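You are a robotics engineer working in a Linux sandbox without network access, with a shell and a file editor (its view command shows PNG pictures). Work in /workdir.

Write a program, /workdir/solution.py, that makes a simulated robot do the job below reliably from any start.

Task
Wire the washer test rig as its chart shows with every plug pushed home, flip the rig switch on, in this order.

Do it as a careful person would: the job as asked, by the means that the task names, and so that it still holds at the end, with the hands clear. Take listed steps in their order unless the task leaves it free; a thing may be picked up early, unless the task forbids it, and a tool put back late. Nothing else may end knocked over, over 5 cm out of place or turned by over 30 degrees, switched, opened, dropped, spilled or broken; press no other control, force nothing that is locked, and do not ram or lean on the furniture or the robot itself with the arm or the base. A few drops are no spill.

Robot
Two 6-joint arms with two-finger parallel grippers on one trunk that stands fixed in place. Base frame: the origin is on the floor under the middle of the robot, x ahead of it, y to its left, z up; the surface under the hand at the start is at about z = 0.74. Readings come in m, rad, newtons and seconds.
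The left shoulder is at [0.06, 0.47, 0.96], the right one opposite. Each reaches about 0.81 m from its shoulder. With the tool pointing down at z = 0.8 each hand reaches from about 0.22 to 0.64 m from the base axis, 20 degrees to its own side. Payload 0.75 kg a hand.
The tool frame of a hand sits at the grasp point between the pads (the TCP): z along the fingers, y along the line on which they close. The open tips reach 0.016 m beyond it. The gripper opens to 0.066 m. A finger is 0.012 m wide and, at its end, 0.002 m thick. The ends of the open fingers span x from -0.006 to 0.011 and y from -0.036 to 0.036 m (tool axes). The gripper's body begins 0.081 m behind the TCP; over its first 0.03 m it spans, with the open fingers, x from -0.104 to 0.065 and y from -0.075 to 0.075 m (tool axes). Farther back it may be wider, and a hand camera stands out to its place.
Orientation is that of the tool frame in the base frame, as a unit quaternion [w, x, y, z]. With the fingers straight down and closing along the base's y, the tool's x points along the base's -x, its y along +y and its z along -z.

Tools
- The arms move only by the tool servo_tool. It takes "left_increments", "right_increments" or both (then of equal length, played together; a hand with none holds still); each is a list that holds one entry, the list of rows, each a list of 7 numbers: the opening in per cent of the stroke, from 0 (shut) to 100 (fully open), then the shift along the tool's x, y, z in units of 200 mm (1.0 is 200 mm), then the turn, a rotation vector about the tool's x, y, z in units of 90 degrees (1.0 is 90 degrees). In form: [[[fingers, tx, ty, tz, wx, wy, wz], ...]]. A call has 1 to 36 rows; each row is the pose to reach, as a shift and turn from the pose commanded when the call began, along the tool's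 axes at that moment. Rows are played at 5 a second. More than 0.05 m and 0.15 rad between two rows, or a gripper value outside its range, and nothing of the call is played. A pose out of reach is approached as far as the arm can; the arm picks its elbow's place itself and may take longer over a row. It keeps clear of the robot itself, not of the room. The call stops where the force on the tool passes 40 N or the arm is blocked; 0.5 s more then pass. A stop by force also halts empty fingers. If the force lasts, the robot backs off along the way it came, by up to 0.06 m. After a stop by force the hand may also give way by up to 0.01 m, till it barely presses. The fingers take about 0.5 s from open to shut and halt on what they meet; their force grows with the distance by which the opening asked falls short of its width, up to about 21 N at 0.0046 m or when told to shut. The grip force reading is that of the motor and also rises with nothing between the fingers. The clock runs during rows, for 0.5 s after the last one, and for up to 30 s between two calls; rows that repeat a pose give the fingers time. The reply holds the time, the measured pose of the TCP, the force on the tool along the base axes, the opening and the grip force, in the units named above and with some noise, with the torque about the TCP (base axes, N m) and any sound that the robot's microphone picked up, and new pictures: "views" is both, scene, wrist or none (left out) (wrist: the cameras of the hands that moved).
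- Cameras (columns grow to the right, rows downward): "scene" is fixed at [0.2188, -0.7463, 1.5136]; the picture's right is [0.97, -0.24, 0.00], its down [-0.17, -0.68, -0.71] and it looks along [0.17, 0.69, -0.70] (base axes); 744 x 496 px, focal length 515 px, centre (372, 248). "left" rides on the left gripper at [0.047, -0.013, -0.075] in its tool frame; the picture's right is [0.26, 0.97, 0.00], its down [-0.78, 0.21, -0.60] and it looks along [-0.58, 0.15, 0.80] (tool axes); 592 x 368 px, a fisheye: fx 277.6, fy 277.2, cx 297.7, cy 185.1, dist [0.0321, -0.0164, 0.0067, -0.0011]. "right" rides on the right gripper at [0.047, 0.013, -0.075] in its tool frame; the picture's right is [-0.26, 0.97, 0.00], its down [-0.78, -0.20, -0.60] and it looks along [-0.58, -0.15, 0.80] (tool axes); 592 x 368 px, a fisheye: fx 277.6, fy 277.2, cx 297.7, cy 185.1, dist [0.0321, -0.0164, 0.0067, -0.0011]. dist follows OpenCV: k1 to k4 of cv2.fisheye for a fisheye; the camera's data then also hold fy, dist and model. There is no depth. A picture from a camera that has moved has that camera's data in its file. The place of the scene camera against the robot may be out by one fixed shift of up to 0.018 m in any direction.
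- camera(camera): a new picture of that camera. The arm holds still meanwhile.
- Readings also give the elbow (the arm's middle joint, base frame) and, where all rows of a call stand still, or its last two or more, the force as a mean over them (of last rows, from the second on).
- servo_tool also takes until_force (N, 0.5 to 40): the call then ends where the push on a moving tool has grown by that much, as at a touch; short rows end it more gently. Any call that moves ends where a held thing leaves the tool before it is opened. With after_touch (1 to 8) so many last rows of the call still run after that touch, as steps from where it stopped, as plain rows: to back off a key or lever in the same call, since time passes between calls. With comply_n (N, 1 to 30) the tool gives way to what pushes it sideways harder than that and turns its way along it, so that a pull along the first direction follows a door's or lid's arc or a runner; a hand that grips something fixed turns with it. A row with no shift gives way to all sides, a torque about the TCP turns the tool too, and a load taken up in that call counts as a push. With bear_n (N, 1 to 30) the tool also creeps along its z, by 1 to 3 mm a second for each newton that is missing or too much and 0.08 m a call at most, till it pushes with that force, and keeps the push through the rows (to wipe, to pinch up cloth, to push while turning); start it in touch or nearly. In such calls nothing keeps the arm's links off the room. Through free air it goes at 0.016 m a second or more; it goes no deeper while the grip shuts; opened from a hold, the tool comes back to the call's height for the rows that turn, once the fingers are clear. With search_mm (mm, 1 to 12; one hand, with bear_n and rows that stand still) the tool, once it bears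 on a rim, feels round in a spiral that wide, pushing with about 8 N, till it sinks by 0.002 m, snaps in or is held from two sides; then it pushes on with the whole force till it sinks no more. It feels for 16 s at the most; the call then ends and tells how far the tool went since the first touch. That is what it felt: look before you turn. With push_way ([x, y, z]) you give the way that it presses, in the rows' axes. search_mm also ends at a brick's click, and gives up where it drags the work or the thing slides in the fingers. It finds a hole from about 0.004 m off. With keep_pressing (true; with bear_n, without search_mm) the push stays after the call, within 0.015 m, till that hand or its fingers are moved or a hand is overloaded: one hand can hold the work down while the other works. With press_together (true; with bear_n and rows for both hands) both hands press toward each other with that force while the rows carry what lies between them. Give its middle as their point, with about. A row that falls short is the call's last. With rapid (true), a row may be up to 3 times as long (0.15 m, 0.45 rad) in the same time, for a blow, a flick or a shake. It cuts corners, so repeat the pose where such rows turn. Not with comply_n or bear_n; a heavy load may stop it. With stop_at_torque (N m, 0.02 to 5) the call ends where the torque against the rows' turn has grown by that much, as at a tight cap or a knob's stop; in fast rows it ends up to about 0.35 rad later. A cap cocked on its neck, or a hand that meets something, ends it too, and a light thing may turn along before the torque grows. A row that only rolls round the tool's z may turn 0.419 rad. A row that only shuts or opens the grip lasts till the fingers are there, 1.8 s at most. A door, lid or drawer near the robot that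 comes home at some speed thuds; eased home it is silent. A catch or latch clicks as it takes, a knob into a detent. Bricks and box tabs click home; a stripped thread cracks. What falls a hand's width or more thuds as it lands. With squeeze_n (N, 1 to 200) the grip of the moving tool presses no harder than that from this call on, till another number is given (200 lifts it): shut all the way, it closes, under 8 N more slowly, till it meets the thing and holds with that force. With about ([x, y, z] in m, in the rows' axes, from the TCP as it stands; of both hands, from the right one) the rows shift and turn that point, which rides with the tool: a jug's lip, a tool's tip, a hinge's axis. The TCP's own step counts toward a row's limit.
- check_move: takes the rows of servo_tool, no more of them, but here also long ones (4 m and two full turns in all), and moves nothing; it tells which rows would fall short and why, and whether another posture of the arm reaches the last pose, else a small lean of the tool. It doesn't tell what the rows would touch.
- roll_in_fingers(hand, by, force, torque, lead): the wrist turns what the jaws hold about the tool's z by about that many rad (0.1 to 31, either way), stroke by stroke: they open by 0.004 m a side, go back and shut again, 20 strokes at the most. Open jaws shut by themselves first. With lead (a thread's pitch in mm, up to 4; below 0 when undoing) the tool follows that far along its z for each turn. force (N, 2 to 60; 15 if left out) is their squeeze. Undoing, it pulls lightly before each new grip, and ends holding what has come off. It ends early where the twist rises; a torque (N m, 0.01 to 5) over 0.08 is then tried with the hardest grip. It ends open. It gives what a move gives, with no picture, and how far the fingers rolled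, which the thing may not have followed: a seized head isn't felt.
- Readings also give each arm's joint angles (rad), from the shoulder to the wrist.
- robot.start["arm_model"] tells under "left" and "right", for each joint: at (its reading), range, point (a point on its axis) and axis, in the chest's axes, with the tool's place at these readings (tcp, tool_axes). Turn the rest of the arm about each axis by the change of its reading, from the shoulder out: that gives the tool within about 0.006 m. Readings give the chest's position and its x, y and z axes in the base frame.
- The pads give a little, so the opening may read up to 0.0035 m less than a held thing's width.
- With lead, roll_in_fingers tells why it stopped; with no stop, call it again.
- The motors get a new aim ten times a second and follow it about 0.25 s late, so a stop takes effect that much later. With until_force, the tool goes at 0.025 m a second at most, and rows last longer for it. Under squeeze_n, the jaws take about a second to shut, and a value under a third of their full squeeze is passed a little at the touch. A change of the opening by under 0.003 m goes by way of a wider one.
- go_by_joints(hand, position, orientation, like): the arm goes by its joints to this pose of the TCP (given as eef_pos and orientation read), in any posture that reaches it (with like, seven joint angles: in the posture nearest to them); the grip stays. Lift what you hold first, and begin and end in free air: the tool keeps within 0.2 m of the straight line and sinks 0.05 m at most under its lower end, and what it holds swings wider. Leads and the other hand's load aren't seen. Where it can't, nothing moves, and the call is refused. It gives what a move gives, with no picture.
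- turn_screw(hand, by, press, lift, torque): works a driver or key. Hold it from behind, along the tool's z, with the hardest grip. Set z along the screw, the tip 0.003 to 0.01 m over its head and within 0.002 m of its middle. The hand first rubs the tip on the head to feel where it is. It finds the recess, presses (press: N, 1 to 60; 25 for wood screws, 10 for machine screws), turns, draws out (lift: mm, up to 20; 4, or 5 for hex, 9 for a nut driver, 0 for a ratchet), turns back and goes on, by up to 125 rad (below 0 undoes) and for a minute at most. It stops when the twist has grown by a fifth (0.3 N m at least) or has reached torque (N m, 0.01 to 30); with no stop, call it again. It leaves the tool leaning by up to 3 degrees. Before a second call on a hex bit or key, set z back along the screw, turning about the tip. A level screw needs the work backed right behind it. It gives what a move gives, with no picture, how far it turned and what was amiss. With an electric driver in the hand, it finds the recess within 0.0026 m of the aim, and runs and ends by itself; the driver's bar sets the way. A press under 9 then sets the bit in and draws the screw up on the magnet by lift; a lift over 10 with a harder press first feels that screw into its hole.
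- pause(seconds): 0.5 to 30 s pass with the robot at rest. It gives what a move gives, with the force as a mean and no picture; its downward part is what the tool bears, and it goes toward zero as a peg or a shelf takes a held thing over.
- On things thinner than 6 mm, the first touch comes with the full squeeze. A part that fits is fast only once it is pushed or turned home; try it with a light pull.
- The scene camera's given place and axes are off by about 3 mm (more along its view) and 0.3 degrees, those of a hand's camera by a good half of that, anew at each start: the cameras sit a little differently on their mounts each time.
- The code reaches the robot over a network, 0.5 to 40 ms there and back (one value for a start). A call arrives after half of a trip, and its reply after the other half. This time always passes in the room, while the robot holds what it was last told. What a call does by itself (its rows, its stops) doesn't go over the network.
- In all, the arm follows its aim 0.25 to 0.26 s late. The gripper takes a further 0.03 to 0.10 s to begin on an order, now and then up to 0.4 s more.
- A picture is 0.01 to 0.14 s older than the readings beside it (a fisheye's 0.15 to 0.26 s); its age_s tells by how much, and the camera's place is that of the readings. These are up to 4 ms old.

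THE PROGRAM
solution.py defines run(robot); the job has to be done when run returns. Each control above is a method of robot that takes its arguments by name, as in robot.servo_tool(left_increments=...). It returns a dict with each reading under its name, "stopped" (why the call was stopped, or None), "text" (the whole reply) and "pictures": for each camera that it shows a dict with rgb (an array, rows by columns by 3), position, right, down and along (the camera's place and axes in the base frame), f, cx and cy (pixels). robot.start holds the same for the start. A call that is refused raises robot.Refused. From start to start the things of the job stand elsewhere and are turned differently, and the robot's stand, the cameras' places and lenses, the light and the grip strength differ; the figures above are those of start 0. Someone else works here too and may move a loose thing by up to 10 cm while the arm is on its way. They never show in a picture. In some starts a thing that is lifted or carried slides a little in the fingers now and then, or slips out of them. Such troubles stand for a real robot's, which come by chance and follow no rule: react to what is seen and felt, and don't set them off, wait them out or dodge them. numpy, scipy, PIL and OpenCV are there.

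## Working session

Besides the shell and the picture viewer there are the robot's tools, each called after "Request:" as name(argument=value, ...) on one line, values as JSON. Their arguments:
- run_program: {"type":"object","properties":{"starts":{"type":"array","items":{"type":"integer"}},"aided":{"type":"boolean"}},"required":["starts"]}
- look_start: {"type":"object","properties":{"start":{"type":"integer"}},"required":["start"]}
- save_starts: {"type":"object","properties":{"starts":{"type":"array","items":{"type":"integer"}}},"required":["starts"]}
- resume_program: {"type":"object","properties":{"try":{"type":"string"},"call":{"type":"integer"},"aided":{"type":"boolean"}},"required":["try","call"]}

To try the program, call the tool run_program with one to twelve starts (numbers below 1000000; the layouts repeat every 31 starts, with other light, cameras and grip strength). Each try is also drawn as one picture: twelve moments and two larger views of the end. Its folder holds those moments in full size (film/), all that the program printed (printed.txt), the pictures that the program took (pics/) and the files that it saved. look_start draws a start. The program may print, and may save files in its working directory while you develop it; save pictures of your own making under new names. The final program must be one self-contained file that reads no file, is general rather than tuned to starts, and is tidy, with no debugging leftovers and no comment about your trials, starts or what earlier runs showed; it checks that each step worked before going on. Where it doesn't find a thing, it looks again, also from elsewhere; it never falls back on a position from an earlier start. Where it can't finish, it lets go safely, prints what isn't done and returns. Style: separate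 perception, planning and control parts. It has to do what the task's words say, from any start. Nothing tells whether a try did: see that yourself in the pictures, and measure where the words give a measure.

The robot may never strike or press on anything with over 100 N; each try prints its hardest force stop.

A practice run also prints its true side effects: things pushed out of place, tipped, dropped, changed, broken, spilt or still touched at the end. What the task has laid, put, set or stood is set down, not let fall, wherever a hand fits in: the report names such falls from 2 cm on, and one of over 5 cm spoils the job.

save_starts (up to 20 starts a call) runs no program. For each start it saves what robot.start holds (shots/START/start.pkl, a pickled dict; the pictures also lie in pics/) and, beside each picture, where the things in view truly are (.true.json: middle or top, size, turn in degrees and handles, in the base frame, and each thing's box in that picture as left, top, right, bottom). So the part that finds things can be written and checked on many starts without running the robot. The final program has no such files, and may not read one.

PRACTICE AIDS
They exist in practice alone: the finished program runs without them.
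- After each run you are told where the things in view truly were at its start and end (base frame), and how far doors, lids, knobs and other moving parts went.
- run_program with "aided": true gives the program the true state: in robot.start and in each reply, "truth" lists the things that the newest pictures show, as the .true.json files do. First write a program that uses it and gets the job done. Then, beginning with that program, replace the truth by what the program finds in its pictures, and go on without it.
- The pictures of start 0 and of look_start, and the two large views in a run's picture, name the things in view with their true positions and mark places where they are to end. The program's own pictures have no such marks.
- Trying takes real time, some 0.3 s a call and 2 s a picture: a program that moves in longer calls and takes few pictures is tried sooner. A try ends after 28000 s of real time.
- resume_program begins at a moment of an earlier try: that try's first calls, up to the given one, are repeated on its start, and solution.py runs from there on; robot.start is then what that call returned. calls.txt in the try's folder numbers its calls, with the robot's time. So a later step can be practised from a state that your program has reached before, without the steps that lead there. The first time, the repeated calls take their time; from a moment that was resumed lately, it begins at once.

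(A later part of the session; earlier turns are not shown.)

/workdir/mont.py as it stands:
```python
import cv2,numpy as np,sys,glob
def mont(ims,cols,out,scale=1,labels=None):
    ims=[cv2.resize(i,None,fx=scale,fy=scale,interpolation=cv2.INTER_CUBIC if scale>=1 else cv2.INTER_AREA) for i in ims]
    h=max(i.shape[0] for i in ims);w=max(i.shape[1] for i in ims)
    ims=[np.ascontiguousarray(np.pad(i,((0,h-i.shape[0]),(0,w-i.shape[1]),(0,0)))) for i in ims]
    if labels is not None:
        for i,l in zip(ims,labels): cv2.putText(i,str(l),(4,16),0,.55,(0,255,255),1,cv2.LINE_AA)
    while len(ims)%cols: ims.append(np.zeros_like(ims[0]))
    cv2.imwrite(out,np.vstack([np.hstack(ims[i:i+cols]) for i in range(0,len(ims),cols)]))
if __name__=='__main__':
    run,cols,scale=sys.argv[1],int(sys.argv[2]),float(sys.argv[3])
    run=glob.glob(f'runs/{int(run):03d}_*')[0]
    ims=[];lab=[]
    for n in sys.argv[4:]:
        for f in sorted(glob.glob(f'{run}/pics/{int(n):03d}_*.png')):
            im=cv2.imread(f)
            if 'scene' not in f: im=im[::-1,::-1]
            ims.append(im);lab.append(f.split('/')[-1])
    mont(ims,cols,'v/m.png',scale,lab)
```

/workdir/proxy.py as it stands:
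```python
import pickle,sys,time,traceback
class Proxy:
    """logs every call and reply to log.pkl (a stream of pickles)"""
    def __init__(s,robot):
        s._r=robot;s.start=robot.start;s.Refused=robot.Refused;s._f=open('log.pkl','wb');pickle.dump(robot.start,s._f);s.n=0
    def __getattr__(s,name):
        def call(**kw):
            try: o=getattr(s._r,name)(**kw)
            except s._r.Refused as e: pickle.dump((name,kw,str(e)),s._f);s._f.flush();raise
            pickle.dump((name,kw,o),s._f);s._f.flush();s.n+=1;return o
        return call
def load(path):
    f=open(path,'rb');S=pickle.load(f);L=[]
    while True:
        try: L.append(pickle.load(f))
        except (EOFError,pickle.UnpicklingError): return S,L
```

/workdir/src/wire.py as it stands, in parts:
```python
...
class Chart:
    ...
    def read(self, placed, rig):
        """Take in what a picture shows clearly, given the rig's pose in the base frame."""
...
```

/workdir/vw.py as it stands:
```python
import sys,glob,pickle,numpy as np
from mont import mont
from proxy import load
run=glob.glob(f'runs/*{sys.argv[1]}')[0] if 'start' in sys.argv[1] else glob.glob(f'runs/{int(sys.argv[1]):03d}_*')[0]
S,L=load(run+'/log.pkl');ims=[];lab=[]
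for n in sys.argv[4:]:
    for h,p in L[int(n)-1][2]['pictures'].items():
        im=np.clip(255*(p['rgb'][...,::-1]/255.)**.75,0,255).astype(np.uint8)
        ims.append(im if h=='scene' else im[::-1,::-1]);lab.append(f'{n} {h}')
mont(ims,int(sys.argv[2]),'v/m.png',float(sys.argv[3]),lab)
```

View /workdir/v/m.png

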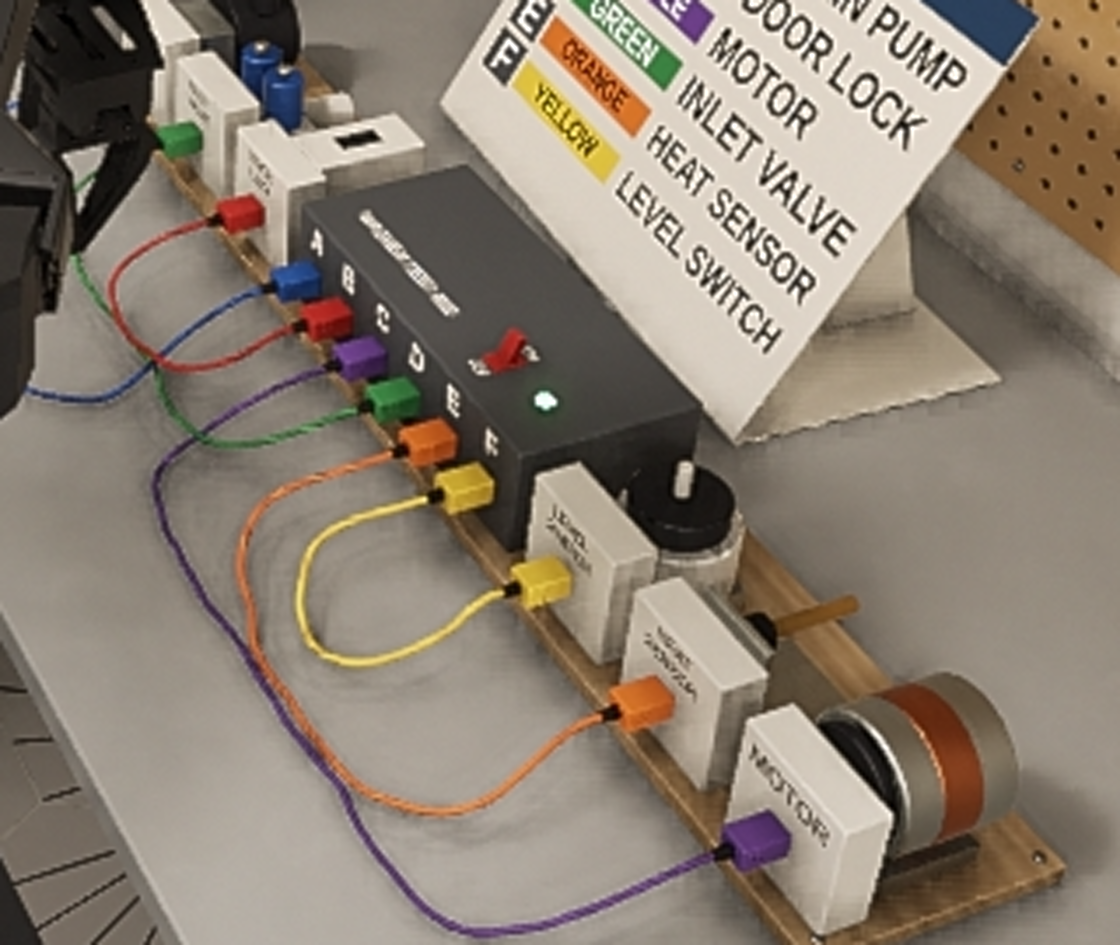

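```bash
cd /workdir; awk '$1>=55 && $1<=81' runs/015_start93/log.txt | cut -c1-150; grep -E 'inspect|seated B' runs/015_start93/log.txt | cut -c1-100; python3 - <<'EOF'
from proxy import load
S,L=load('runs/015_start93/log.pkl')
for n in (75,76,77,78): print(n,[l[:260] for l in L[n-1][2]['text'].split('\n') if l.startswith(('heard','stop'))])
EOF
```

```text
  55  115  220    near [ 0.5 -0.8 -0.2]
  56  117  226    feed [ 5.6 -0.5 -0.4] [-12.7   9.4   4.5]
  57  118  230    push [ 7.7 -0.7 -0.5] [-15.2   6.7   6.9] True False
  58  119  235    push [10.2 -0.6 -0.4] [-19.5  10.5   4. ] True False
  59  120  239    push [11.  -0.7 -0.4] [-17.9   8.9   2.7] True True
  62  124  254   seated A 0.951 [ -0.8  -0.6  -0.  -11.1 -13.7   0.4]
  62  124  254 order cost 0.160
  62  124  254 wire RED B [-86.2 156.1   7.6] 21.8
  63  127  259   seen [-86.4 155.5   7.1] 20.9 fit 0.869 up 0.999 marks 8
  63  127  259   plan left 0.050 25 0 0 [-14.  66.  46.]
  64  129  263   seen [-87.4 155.7   8.3] 22.8 fit 0.962 up 1.000 marks 5
  64  129  263   room [19. 19.]
  65  130  264    near [-1.   0.6 -0.1]
  66  132  265   down [-0.3 -1.   0.3] [-4.8  4.1  3.4]
  67  133  267   shut 19.3
  68  136  278   held 0.818 [  0.2   0.1   0.6   5.7 -13.3 -17.1] marks 8
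  69  137  281    near [-0.2 -0.7 -0.7]
  70  139  286    feed [ 5.9 -0.4 -0.3] [-16.   13.6   4.6]
  71  140  288    push [ 7.3 -0.4 -0.4] [-13.    6.6   6.4] True False
  72  141  290    push [ 8.  -0.6 -0.4] [-22.1  16.6   4.1] True False
  73  142  293    push [ 9.1 -0.8 -0.4] [-12.8   4.5   4.5] True False
  74  143  295    push [ 9.8 -0.7 -0.4] [-24.2  14.9   4. ] True False
  75  144  298    push [10.5 -0.7 -0.4] [-28.3  17.6   5.7] True False
  76  146  300    push [10.8 -0.7 -0.4] [-27.5  13.1   5. ] True False
  77  147  304 STOPPED stopped in row 3 (left hand): the force on the tool passed its limit at 40 N (the readings are from after the stop); the comman
  77  147  304    push [10.8 -0.9 -0.5] [ 0.4 -1.2  6.7] False False
  80  150  312   seated B 0.921 [ -1.5  -1.9   0.5 -39.6   2.7  53.1]
  80  150  312 order cost 0.055
  80  150  312 wire RED DOOR LOCK [-115.6  302.7    7.5] -1.2
  81  154  315   seen [-114.8  292.1    7.1] 64.0 fit 0.847 up 1.000 marks 10
  81  154  315   plan left 0.050 25 0 0 [-14. 195.  46.]
  80  150  312   seated B 0.921 [ -1.5  -1.9   0.5 -39.6   2.7  53.1]
 202  355  701   inspect MOTOR 0.966 [  1.2  -0.5  -0.4 -25.   24.6  -1.9]
 202  355  701   inspect HEAT SENSOR 0.861 [ -0.3   0.   -0.6 -11.9  -3.6  -2.1]
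 203  357  704   inspect LEVEL SWITCH 0.972 [  0.1  -0.4  -0.6 -10.  -36.   -0.5]
 203  357  704   inspect F 0.882 [  0.   -0.2   0.4 -23.4  10.1   2.7]
 204  359  707   inspect E 0.974 [ -1.    0.4   0.7  18.1 -12.9   3.4]
 204  359  707   inspect D 0.929 [ -0.   -0.4  -0.1   6.5 -17.5 -10.8]
 204  359  707   inspect C 0.874 [ -0.7  -0.5  -0.   12.3 -12.4  10.8]
 206  367  715   inspect B 0.927 [-2.1 -1.9  1.1 22.7  8.3 71. ]
 206  367  715   inspect A 0.821 [ -0.9  -0.4  -0.4 -22.6  19.5   3.2]
 207  370  718   inspect DOOR LOCK 0.825 [  0.6  -0.4  -0.6 -19.7   3.6   2.9]
 207  370  718   inspect INLET VALVE 0.958 [ 0.6  0.  -0.9  1.2 -4.8  7.4]
 208  372  721   inspect DRAIN PUMP 0.966 [ 0.7 -0.1 -0.2 -6.9 21.1 -4.6]
75 []
76 []
77 ['stops so far: 1, the hardest at 40 N', 'stopped in row 3 (left hand): the force on the tool passed its limit at 40 N (the readings are from after the stop); the commanded pose is now the measured one']
78 ['stops so far: 1, the hardest at 40 N']
```

```bash
cd /workdir; cat > an29.py <<'EOF'
import glob,re,numpy as np
np.set_printoptions(suppress=True,linewidth=200,precision=1)
R=[]
for d in sorted(glob.glob('runs/01[345]_*')):
    try: L=open(d+'/log.txt').read().splitlines()
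    except: continue
    P=[]
    for l in L:
        b=l[15:].strip();w=b.split()
        if not w: continue
        n=[float(x) for x in re.findall(r'-?\d+\.?\d*',b)]
        if w[0]=='wire': P=[];cur=w[2]
        if w[0]=='held': h=n
        if w[0]=='push': P.append(n+[b.endswith('True')])
        if w[0]=='seated' and P:
            R.append((d[5:],cur,len(P),P[-1],P[-2] if len(P)>1 else P[-1],n[-7:],h));P=[]
print(len(R),'count of pushes',np.bincount([r[2] for r in R]))
A=np.array([r[3] for r in R]);B=np.array([r[4] for r in R]);C=np.array([r[5] for r in R])
for nm,X in (('last',A[:,:6]),('prev',B[:,:6]),('seated',C)): print(nm);print(np.percentile(X,[0,5,50,95,100],0))
for r in R:
    if r[2]>=6 or not r[3][-1] or abs(r[5][6])>35: print(r[0],r[1],r[2],np.array(r[3]),np.array(r[5]),np.array(r[6]))
EOF
python3 an29.py
```

```text
252 count of pushes [  0   7  93 120  30   1   0   1]
last
[[  9.1  -1.5  -3.2 -27.1 -20.9   0.2]
 [ 10.4  -1.   -0.9 -23.6 -14.7   1.8]
 [ 11.7  -0.2  -0.2 -18.7   0.1   4. ]
 [ 13.    0.6   0.4 -13.9  15.2   6.2]
 [ 13.7   1.4   0.7   0.4  19.2   8.5]]
prev
[[  6.1  -1.6  -3.3 -27.5 -22.1   2. ]
 [  7.5  -1.2  -1.  -23.1 -15.6   2.8]
 [  9.1  -0.3  -0.2 -18.9  -0.2   5.2]
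 [ 10.9   0.7   0.4 -15.   16.1   7.4]
 [ 12.3   1.5   0.7 -10.9  22.3   8.7]]
seated
[[  0.8  -2.9  -1.9  -1.5 -39.6 -42.5 -21.1]
 [  0.9  -1.4  -0.8  -1.2 -20.6 -23.1 -14.2]
 [  0.9  -0.   -0.3  -0.3  -0.9  -0.1   0.8]
 [  1.    1.    0.3   0.6  17.7  23.9  14.7]
 [  1.    1.3   0.6   1.2  30.4  37.6  53.1]]
015_start93 B 7 [10.8 -0.9 -0.5  0.4 -1.2  6.7  0. ] [  0.9  -1.5  -1.9   0.5 -39.6   2.7  53.1] [  0.8   0.2   0.1   0.6   5.7 -13.3 -17.1   8. ]
```

```bash
cd /workdir; python3 vw.py 015_start93 2 1.2 64 68 80 206
```

```text
(no output)
```

View /workdir/v/m.png

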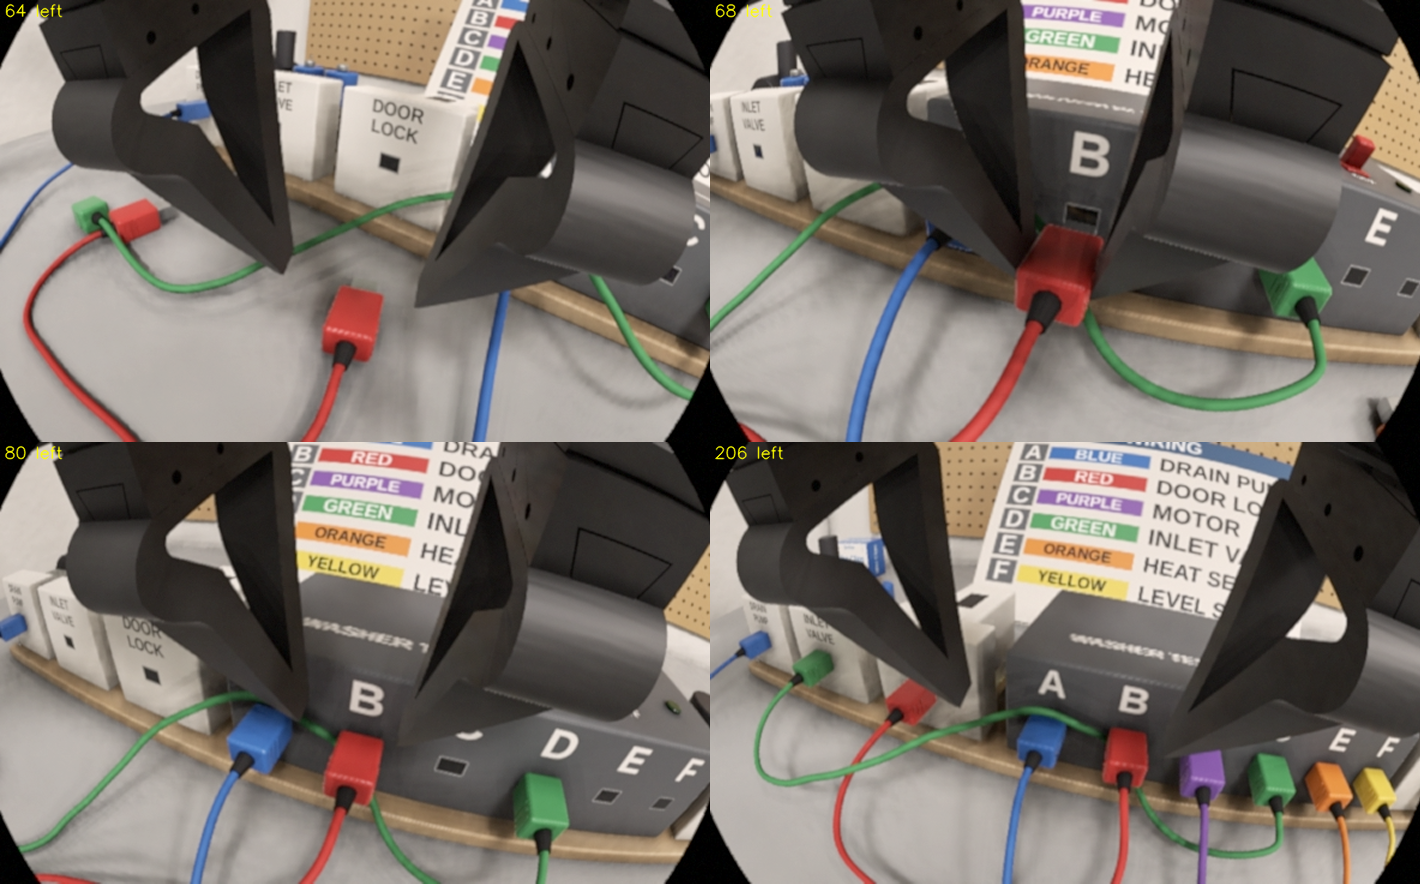

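```bash
cd /workdir; awk '$1>=42 && $1<=55' runs/015_start93/log.txt | cut -c1-150;  python3 vw.py 015_start93 3 0.8 $(seq 44 62)
```

```text
  44   95  177   seated DRAIN PUMP 0.929 [ 0.8 -0.1 -0.5 -9.5 28.7  3.6]
  44   95  177 order cost 0.163
  44   95  177 wire BLUE A [-141.8   42.9    6.4] -10.3
  45   98  183   seen [-141.9   42.6    7.1] -7.9 fit 0.906 up 0.999 marks 13
  45   98  183   plan left 0.050 25 0 0 [-14. 110.  46.]
  46  101  186   seen [-142.2   42.4    7.8] -9.4 fit 0.911 up 1.000 marks 10
  49  105  190   stroke [-147.1   43.2   18.9] [-139.    49.2   18.9] [ 1.2 -0.2  1.4] [ 2.8 -3.9 -3. ]
  50  107  195   seen [-142.7   42.4    8.1] -9.8 fit 0.885 up 1.000 marks 7
  50  107  195   room [19. 19.]
  51  108  196    near [ 1.4  0.3 -2. ]
  52  109  198   down [0.1 0.2 0.2] [-4.5  6.3  3.4]
  53  110  202   shut 18.8
  54  114  215   held 0.687 [  1.2   0.1  -0.1  -5.2 -47.1   4.1] marks 6
  55  115  220    near [ 0.5 -0.8 -0.2]
```

View /workdir/v/m.png

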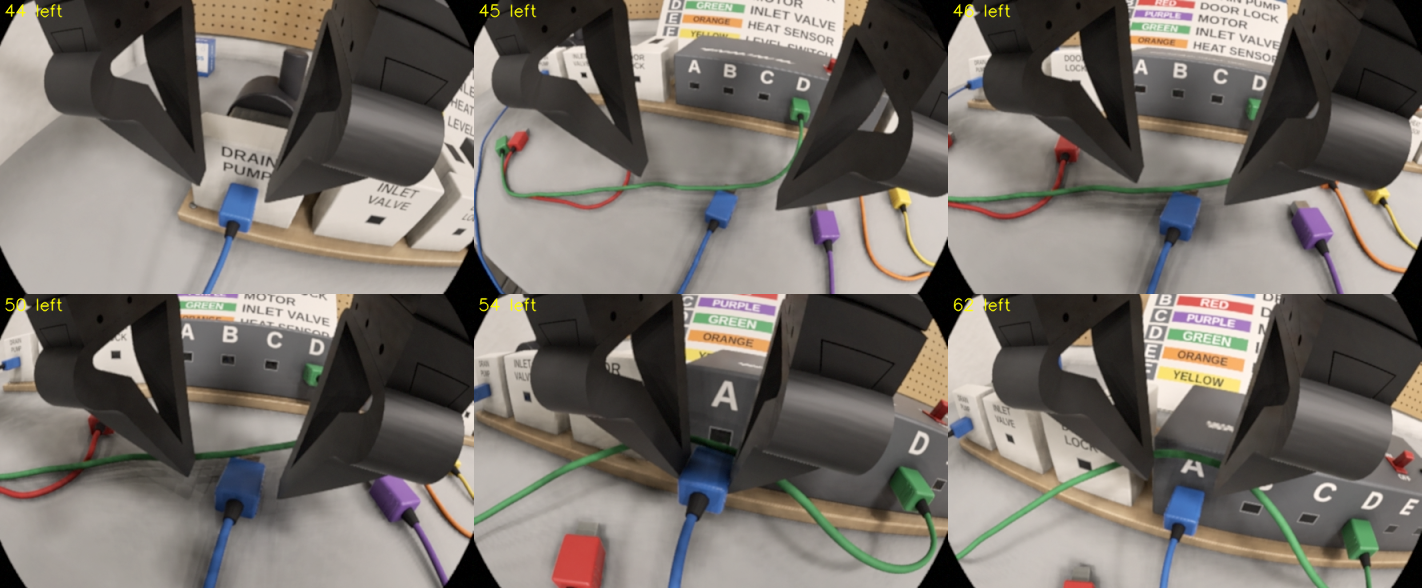

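```bash
cd /workdir; awk '$1>=142 && $1<=146 || $1>=160 && $1<=170' runs/015_start105/log.txt | cut -c1-130;  python3 vw.py 015_start105 3 0.8 127 128 132 143 144 161 162 166
```

```text
 143  261  469   seated D 0.954 [-0.5 -0.5  0.  -2.5  8.7  1.3]
 143  261  469 order cost 2.3
 143  261  469 wire RED B [-135.2  106.2    8.7] 32.1
 144  264  473 TROUBLE the RED plug isn't where it was
 145  266  475 order cost 1.4
 145  266  475 wire BLUE DRAIN PUMP [-160.7  399.9    7. ] 3.4
 146  269  479   seen [-160.3  398.2    7.4] 4.1 fit 0.977 up 1.000 marks 8
 146  269  479   plan left 5.3 15 0.004 -24 [-14. 395.  46.]
 160  290  519   seated DRAIN PUMP 0.940 [-0.6 -0.1 -0.7 -3.6  1.1 -3.5]
 160  290  519 order cost 1.4
 160  290  519 wire RED B [-113.7   35.6    8.2] -18.6
 161  293  523   seen [-111.5   35.1    7.8] -18.1 fit 0.899 up 0.999 marks 9
 161  293  523   plan left 0.153 25 0 0 [-14.  66.  46.]
 162  295  527   seen [-111.8   35.1    8.6] -17.9 fit 0.926 up 0.998 marks 8
 165  299  529   stroke [-116.5   36.6   19.7] [-117.    26.6   19.7] [-1.  -0.5  1.2] [-4.1  5.9  3.1]
 166  301  536   seen [-111.8   35.     8.8] -17.7 fit 0.910 up 0.997 marks 3
 166  301  536   room [19.  5.]
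 167  302  538    near [-2.1 -1.1 -0.7]
 168  303  541   down [ 0.8 -0.9  1.8] [-5.1  4.9  4.5]
 169  304  545   shut 18.7
 170  307  556   held 0.846 [  2.1   0.1  -0.3 -12.9  12.   19.5] marks 7
```

View /workdir/v/m.png

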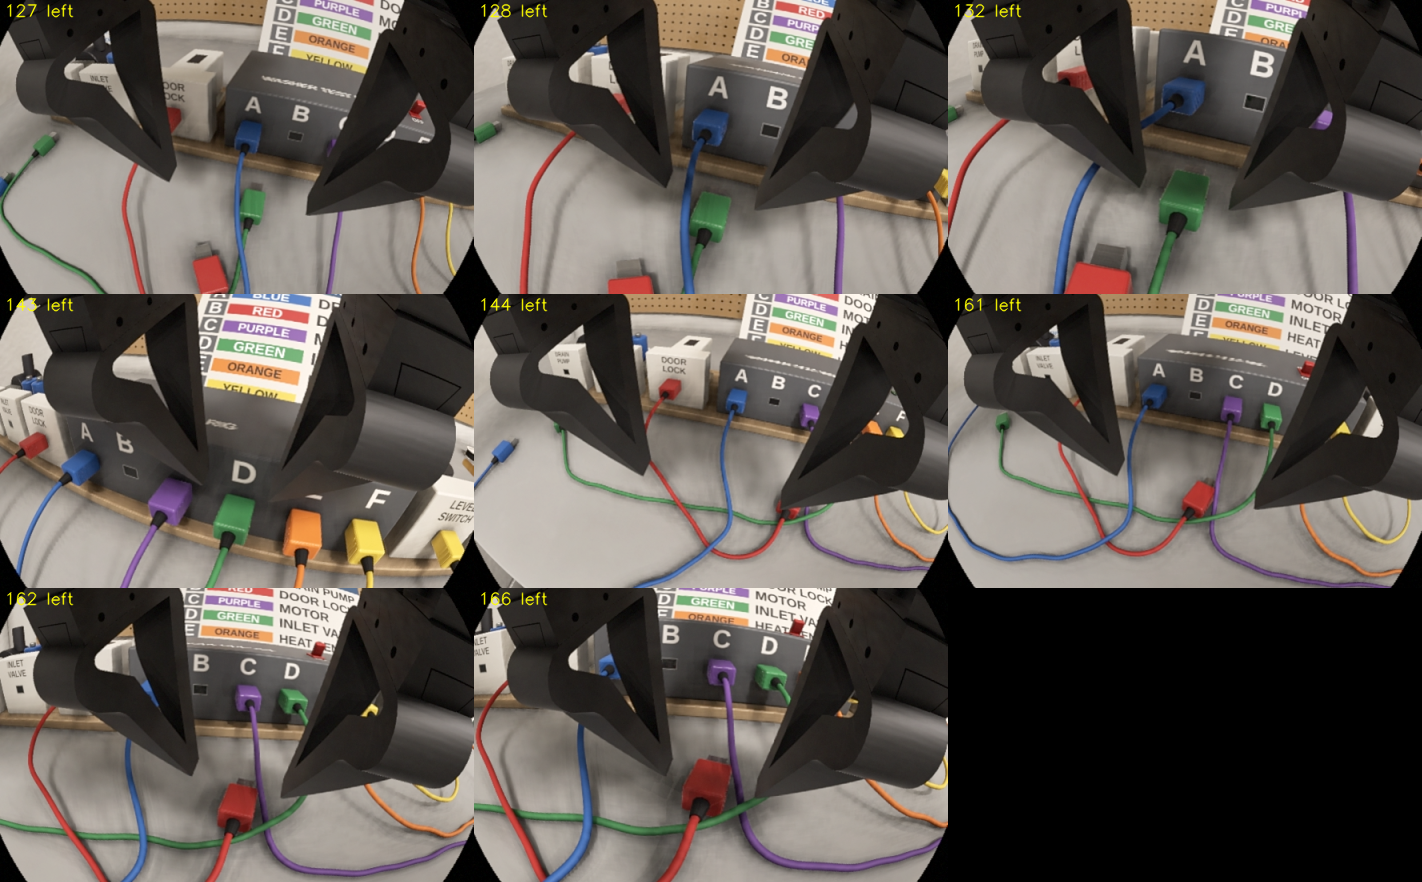

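```bash
cd /workdir; awk '$1>=117 && $1<=146 || $1>=147 && $1<=162 || $1>=196 && $1<=240' runs/015_start98/log.txt | grep -v order | cut -c1-5,16-120;  python3 vw.py 015_start98 4 0.6 120 124 129 134 148 149 153 157 161 199 200 204 208 213
```

```text
 117   seated DRAIN PUMP 0.930 [  0.4  -0.2   0.1 -10.2  34.    8.2]
 117 wire ORANGE E [-120.  -104.8    7.8] 9.3
 119   seen [-120.2 -105.2    7.8] 8.0 fit 0.936 up 1.000 marks 12
 119   plan right 0.159 25 0 0 [-14. -66.  46.]
 120   seen [-120.6 -105.     8.4] 8.6 fit 0.971 up 1.000 marks 5
 120   room [19. 19.]
 121    near [-0.4  1.2 -1.2]
 122   down [ 0.4  0.2 -0.2] [-4.7 -7.2  3.5]
 123   shut 19.2
 124   held 0.888 [ 0.2 -0.   0.9 -3.2 12.1 -1.8] marks 8
 125    near [ 0.  -0.1 -0.9]
 126    feed [ 0.9  1.3 -1.6] [-19.9 -21.    6.8]
 127    feed [ 1.2  1.5 -1.6] [-22.2 -20.8   8.3]
 128   held 0.867 [ -0.1   0.1   0.1   6.5 -34.   -8.6] marks 8
 129    near [1.  1.9 2.5]
 131    near [-0.6  1.   0.1]
 132    feed [ 0.6  1.6 -2.3] [-20.8 -20.3   6. ]
 133    feed [ 0.9  1.9 -2.1] [-25.6 -23.6   8.4]
 134   held 0.848 [-0.2  0.1  0.1  5.  -1.   0.4] marks 8
 135    near [-0.7  0.1  0.6]
 136    feed [-1.6  3.  -0.9] [-23.4 -21.9   6.7]
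 137    feed [-1.4  3.2 -1.8] [-25.6 -24.    8.4]
 138   held 0.889 [  0.3  -0.2  -0.3   0.5 -10.3  -6.1] marks 7
 139    near [-0.5  0.3 -0.2]
 140    feed [ 4.3  0.5 -1.4] [-12.1 -14.5   3.6]
 141    push [6.9 0.8 0.3] [-10.8  -5.1   6. ] True False
 142    push [7.4 0.9 0.3] [-17.2 -13.1   4.5] True False
 143    push [8.1 1.1 0.2] [-22.8 -18.    4.9] True False
 144    push [11.7  0.9  0.3] [-14.2  -6.1   1.4] True True
 147   seated E 0.953 [-0.1  0.   0.5  8.1 29.6 -4.6]
 147 wire YELLOW F [-156.1  -45.9    8.1] 31.8
 148   seen [-155.2  -42.5    8. ] 33.2 fit 0.994 up 1.000 marks 11
 148   plan right 0.050 25 0 0 [ -14. -110.   46.]
 149   seen [-155.4  -42.1    8.4] 33.2 fit 0.903 up 1.000 marks 6
 152   stroke [-159.5  -44.8   19.5] [-160.2  -34.9   19.5] [-0.3  1.4 -0.1] [-2.9 -8.2  2. ]
 153   seen [-155.5  -42.2    8.5] 33.0 fit 0.912 up 1.000 marks 6
 156   stroke [-159.1  -44.6   18.1] [-149.2  -42.9   18.1] [ 0.4  1.1 -0.1] [-4.1 -9.   2.7]
 157   seen [-155.8  -42.2    8.8] 33.2 fit 0.931 up 1.000 marks 6
 160   stroke [-158.9  -44.3   17.4] [-149.   -43.1   17.4] [-1.4  0.2 -0.1] [-3.7 -7.6  2.7]
 161 TROUBLE the YELLOW plug isn't where it was
 197   seated C 0.932 [ 0.1 -0.9  0.2 -2.6 13.3 11.6]
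 197 wire YELLOW F [-162.5   -6.8    8.3] 57.2
 199   seen [-149.5   -8.3    9.2] 48.3 fit 0.637 up -0.009 marks 9
 199   plan right 0.050 25 0 0 [ -14. -110.   46.]
 200   seen [-147.9   -7.4    7.8] 50.9 fit 0.851 up 1.000 marks 7
 203   stroke [-151.1  -11.3   18.9] [-159.4   -5.7   18.9] [ 0.6 -1.1 -0.8] [-3.1 -8.2  2.6]
 204   seen [-148.6   -7.3    8.2] 50.8 fit 0.831 up 1.000 marks 9
 204   room [ 1. 19.]
 205    near [0.7 0.  0.2]
 206   down [-2.  -0.7 -0.7] [-3.5 -7.6  3.5]
 207   shut 18.9
 208   held 0.786 [ 10.7  -0.6   4.8   1.9 146.6  -5.6] marks 6
 209    near [ 0.   0.2 -0.1]
 210    feed [ 0.3  3.1 -2.6] [-15.  -13.1   5.7]
 211    feed [ 0.6  3.6 -4.9] [-19.2 -14.5   6.7]
 212   held 0.888 [ -1.2   0.2   1.   -0.3 -36.4 -11.6] marks 6
 213    near [-0.2  1.   2.8]
 215    near [ 0.7  1.1 -0.5]
 216    feed [-0.1  3.4 -3.3] [-18.  -16.1   5.4]
 217    feed [ 0.1  3.8 -5. ] [-20.1 -15.4   5.5]
 218   held 0.894 [ -0.4  -0.    0.8  -1.6 -73.1  -4.2] marks 5
 219    near [0.3 3.  1. ]
 221    near [0.4 1.7 0.8]
 223    near [-0.5  1.8  0.2]
 225    near [0.7 1.4 1. ]
 226    feed [ 0.2  3.4 -2.6] [-18.5 -14.9   5.3]
 227    feed [ 0.6  3.3 -4.5] [-21.4 -14.6   6.7]
 228   held 0.910 [ -0.7  -0.    0.8  -1.9 -70.7  -3.1] marks 6
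 229    near [0.5 2.8 1.7]
 231    near [-0.8 -1.5 -0.5]
 233    near [ 0.2 -0.   1.2]
 234    feed [ 5.6 -0.3 -1.6] [-12.2 -10.8   3.9]
 235    push [ 7.2 -0.  -0.1] [-16.9 -14.7   3.6] True False
 236    push [8.  0.1 0.4] [-19.  -15.2   3.8] True False
 237    push [ 8.4 -0.   0.3] [-16.1  -7.6   6.3] True False
 238    push [10.9  0.1  0.1] [-17.9  -9.    1.6] True True
```

View /workdir/v/m.png

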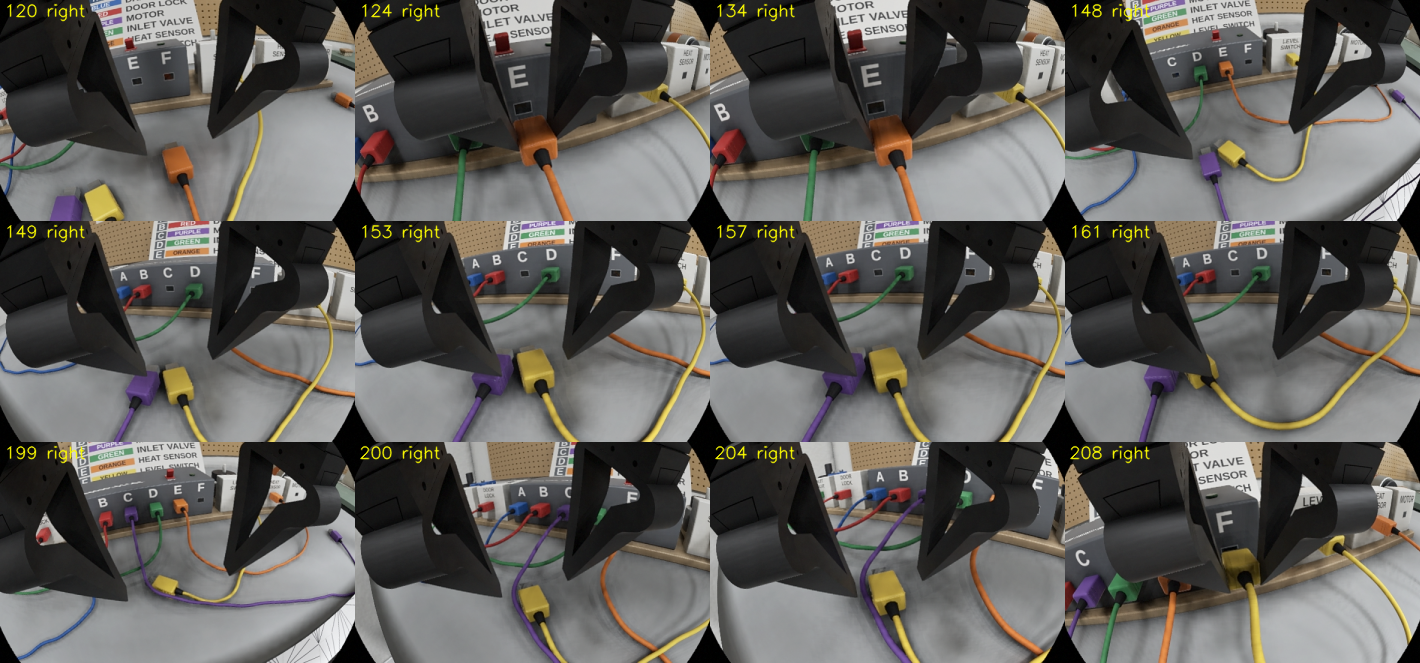

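```bash
cd /workdir; cat > an30.py <<'EOF'
import glob,re,numpy as np
np.set_printoptions(suppress=True,linewidth=200,precision=1)
G={}
for d in sorted(glob.glob('runs/01[2345]_*')):
    try: L=open(d+'/log.txt').read().splitlines()
    except: continue
    T=[]
    for l in L:
        b=l[15:].strip();w=b.split()
        if not w: continue
        n=[float(x) for x in re.findall(r'-?\d+\.?\d*',b)]
        if w[0]=='wire': T=[];cur=w[2]
        if w[0]=='plan': hand=w[1];tilt=w[3]
        if w[0]=='held': T.append({})
        if w[0]=='near' and T: T[-1]['near']=n
        if w[0]=='feed' and T: T[-1].setdefault('feed',n[:3]);T[-1]['last']=n[:3]
        if w[0]=='seated' and T:
            T=[t for t in T if 'feed' in t]
            if len(T)>1: print(d[5:],cur,hand,tilt,' | '.join(f"{t['near'][1]:.1f},{t['near'][2]:.1f}>{t['feed'][0]:.1f},{t['feed'][1]:.1f},{t['feed'][2]:.1f}" for t in T))
            else: G.setdefault((hand,cur),[]).append(T[0]['near'][1:]+T[0]['feed'])
            T=[]
for k in sorted(G): print(k,len(G[k]),np.mean(G[k],0),np.std(G[k],0))
EOF
python3 an30.py
```

```text
012_start3 B left 25 -1.2,4.3>-0.8,-7.2,0.1 | 0.5,-0.9>5.6,-0.7,-0.2
013_start35 C left 25 -0.0,-0.1>0.9,-1.7,-1.2 | 0.5,-1.1>5.3,-1.1,0.6
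014_start64 F right 25 0.1,0.5>0.7,1.3,-1.7 | -0.0,-0.1>6.8,0.7,0.7
014_start64 E right 35 0.4,1.2>0.4,2.2,-3.0 | 0.3,0.3>5.7,1.0,0.1
014_start69 C right 25 0.4,0.2>0.8,1.2,-1.9 | 0.1,-0.9>3.3,0.6,-0.2
014_start70 F right 35 -0.0,0.6>-0.9,2.7,-5.8 | -0.8,0.6>6.7,-0.3,0.1
014_start71 E right 25 0.2,-0.4>-0.4,3.2,-3.2 | 1.2,1.2>6.0,0.4,0.1
014_start71 F right 25 1.0,0.9>-0.4,2.4,-4.8 | 0.9,0.2>-0.1,2.3,-4.5 | -0.8,-0.5>1.6,0.6,-0.6
015_start98 E right 25 -0.1,-0.9>0.9,1.3,-1.6 | 1.0,0.1>0.6,1.6,-2.3 | 0.1,0.6>-1.6,3.0,-0.9 | 0.3,-0.2>4.3,0.5,-1.4
015_start98 F right 25 0.2,-0.1>0.3,3.1,-2.6 | 1.1,-0.5>-0.1,3.4,-3.3 | 1.4,1.0>0.2,3.4,-2.6 | -0.0,1.2>5.6,-0.3,-1.6
('left', 'A') 19 [-0.2 -0.   5.7 -0.7 -0. ] [0.5 0.6 0.4 0.3 0.4]
('left', 'B') 18 [-0.1 -0.1  5.9 -0.7  0. ] [0.5 0.6 0.4 0.3 0.2]
('left', 'C') 11 [-0.1  0.2  5.4 -0.8  0.4] [0.7 0.5 0.5 0.2 0.3]
('left', 'D') 12 [-0.1  0.1  5.5 -0.7  0.1] [0.5 0.6 0.5 0.2 0.2]
('left', 'DOOR') 24 [-0.1 -0.1  6.2 -0.4 -0.3] [0.6 0.4 0.4 0.2 0.3]
('left', 'DRAIN') 22 [-0.1 -0.3  6.3 -0.2 -0.5] [0.6 0.5 1.3 0.3 0.7]
('left', 'E') 4 [-0.7 -0.2  5.7 -0.6 -0. ] [0.5 0.8 0.2 0.2 0.2]
('left', 'F') 1 [-0.1  1.   4.7 -1.2  0.4] [0. 0. 0. 0. 0.]
('left', 'INLET') 22 [ 0.1 -0.1  6.4 -0.6 -0.5] [0.6 0.6 0.3 0.3 0.3]
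('right', 'A') 2 [-0.6 -0.2  6.   0.1 -0.3] [0.5 0.2 0.5 0.1 0.1]
('right', 'B') 2 [ 0.3  0.2  3.9  0.6 -0.7] [0.3 0.8 1.7 0.1 0.8]
('right', 'C') 8 [-0.1 -0.1  5.6  0.4 -0.1] [0.5 0.7 0.4 0.3 0.3]
('right', 'D') 10 [ 0.  -0.1  5.9  0.3 -0.3] [0.5 0.5 0.4 0.3 0.2]
('right', 'E') 15 [-0.2 -0.1  5.6  0.5  0.1] [0.6 0.5 0.6 0.4 0.5]
('right', 'F') 16 [0.1 0.1 5.9 0.2 0.1] [0.5 0.6 0.5 0.4 0.3]
('right', 'HEAT') 24 [-0.2 -0.   6.3  0.  -0.3] [0.5 0.5 0.4 0.3 0.3]
('right', 'LEVEL') 23 [-0.  -0.1  6.1  0.  -0.1] [0.6 0.6 0.5 0.3 0.3]
('right', 'MOTOR') 21 [ 0.  -0.   6.6 -0.1 -0.5] [0.6 0.6 0.5 0.4 0.4]
```

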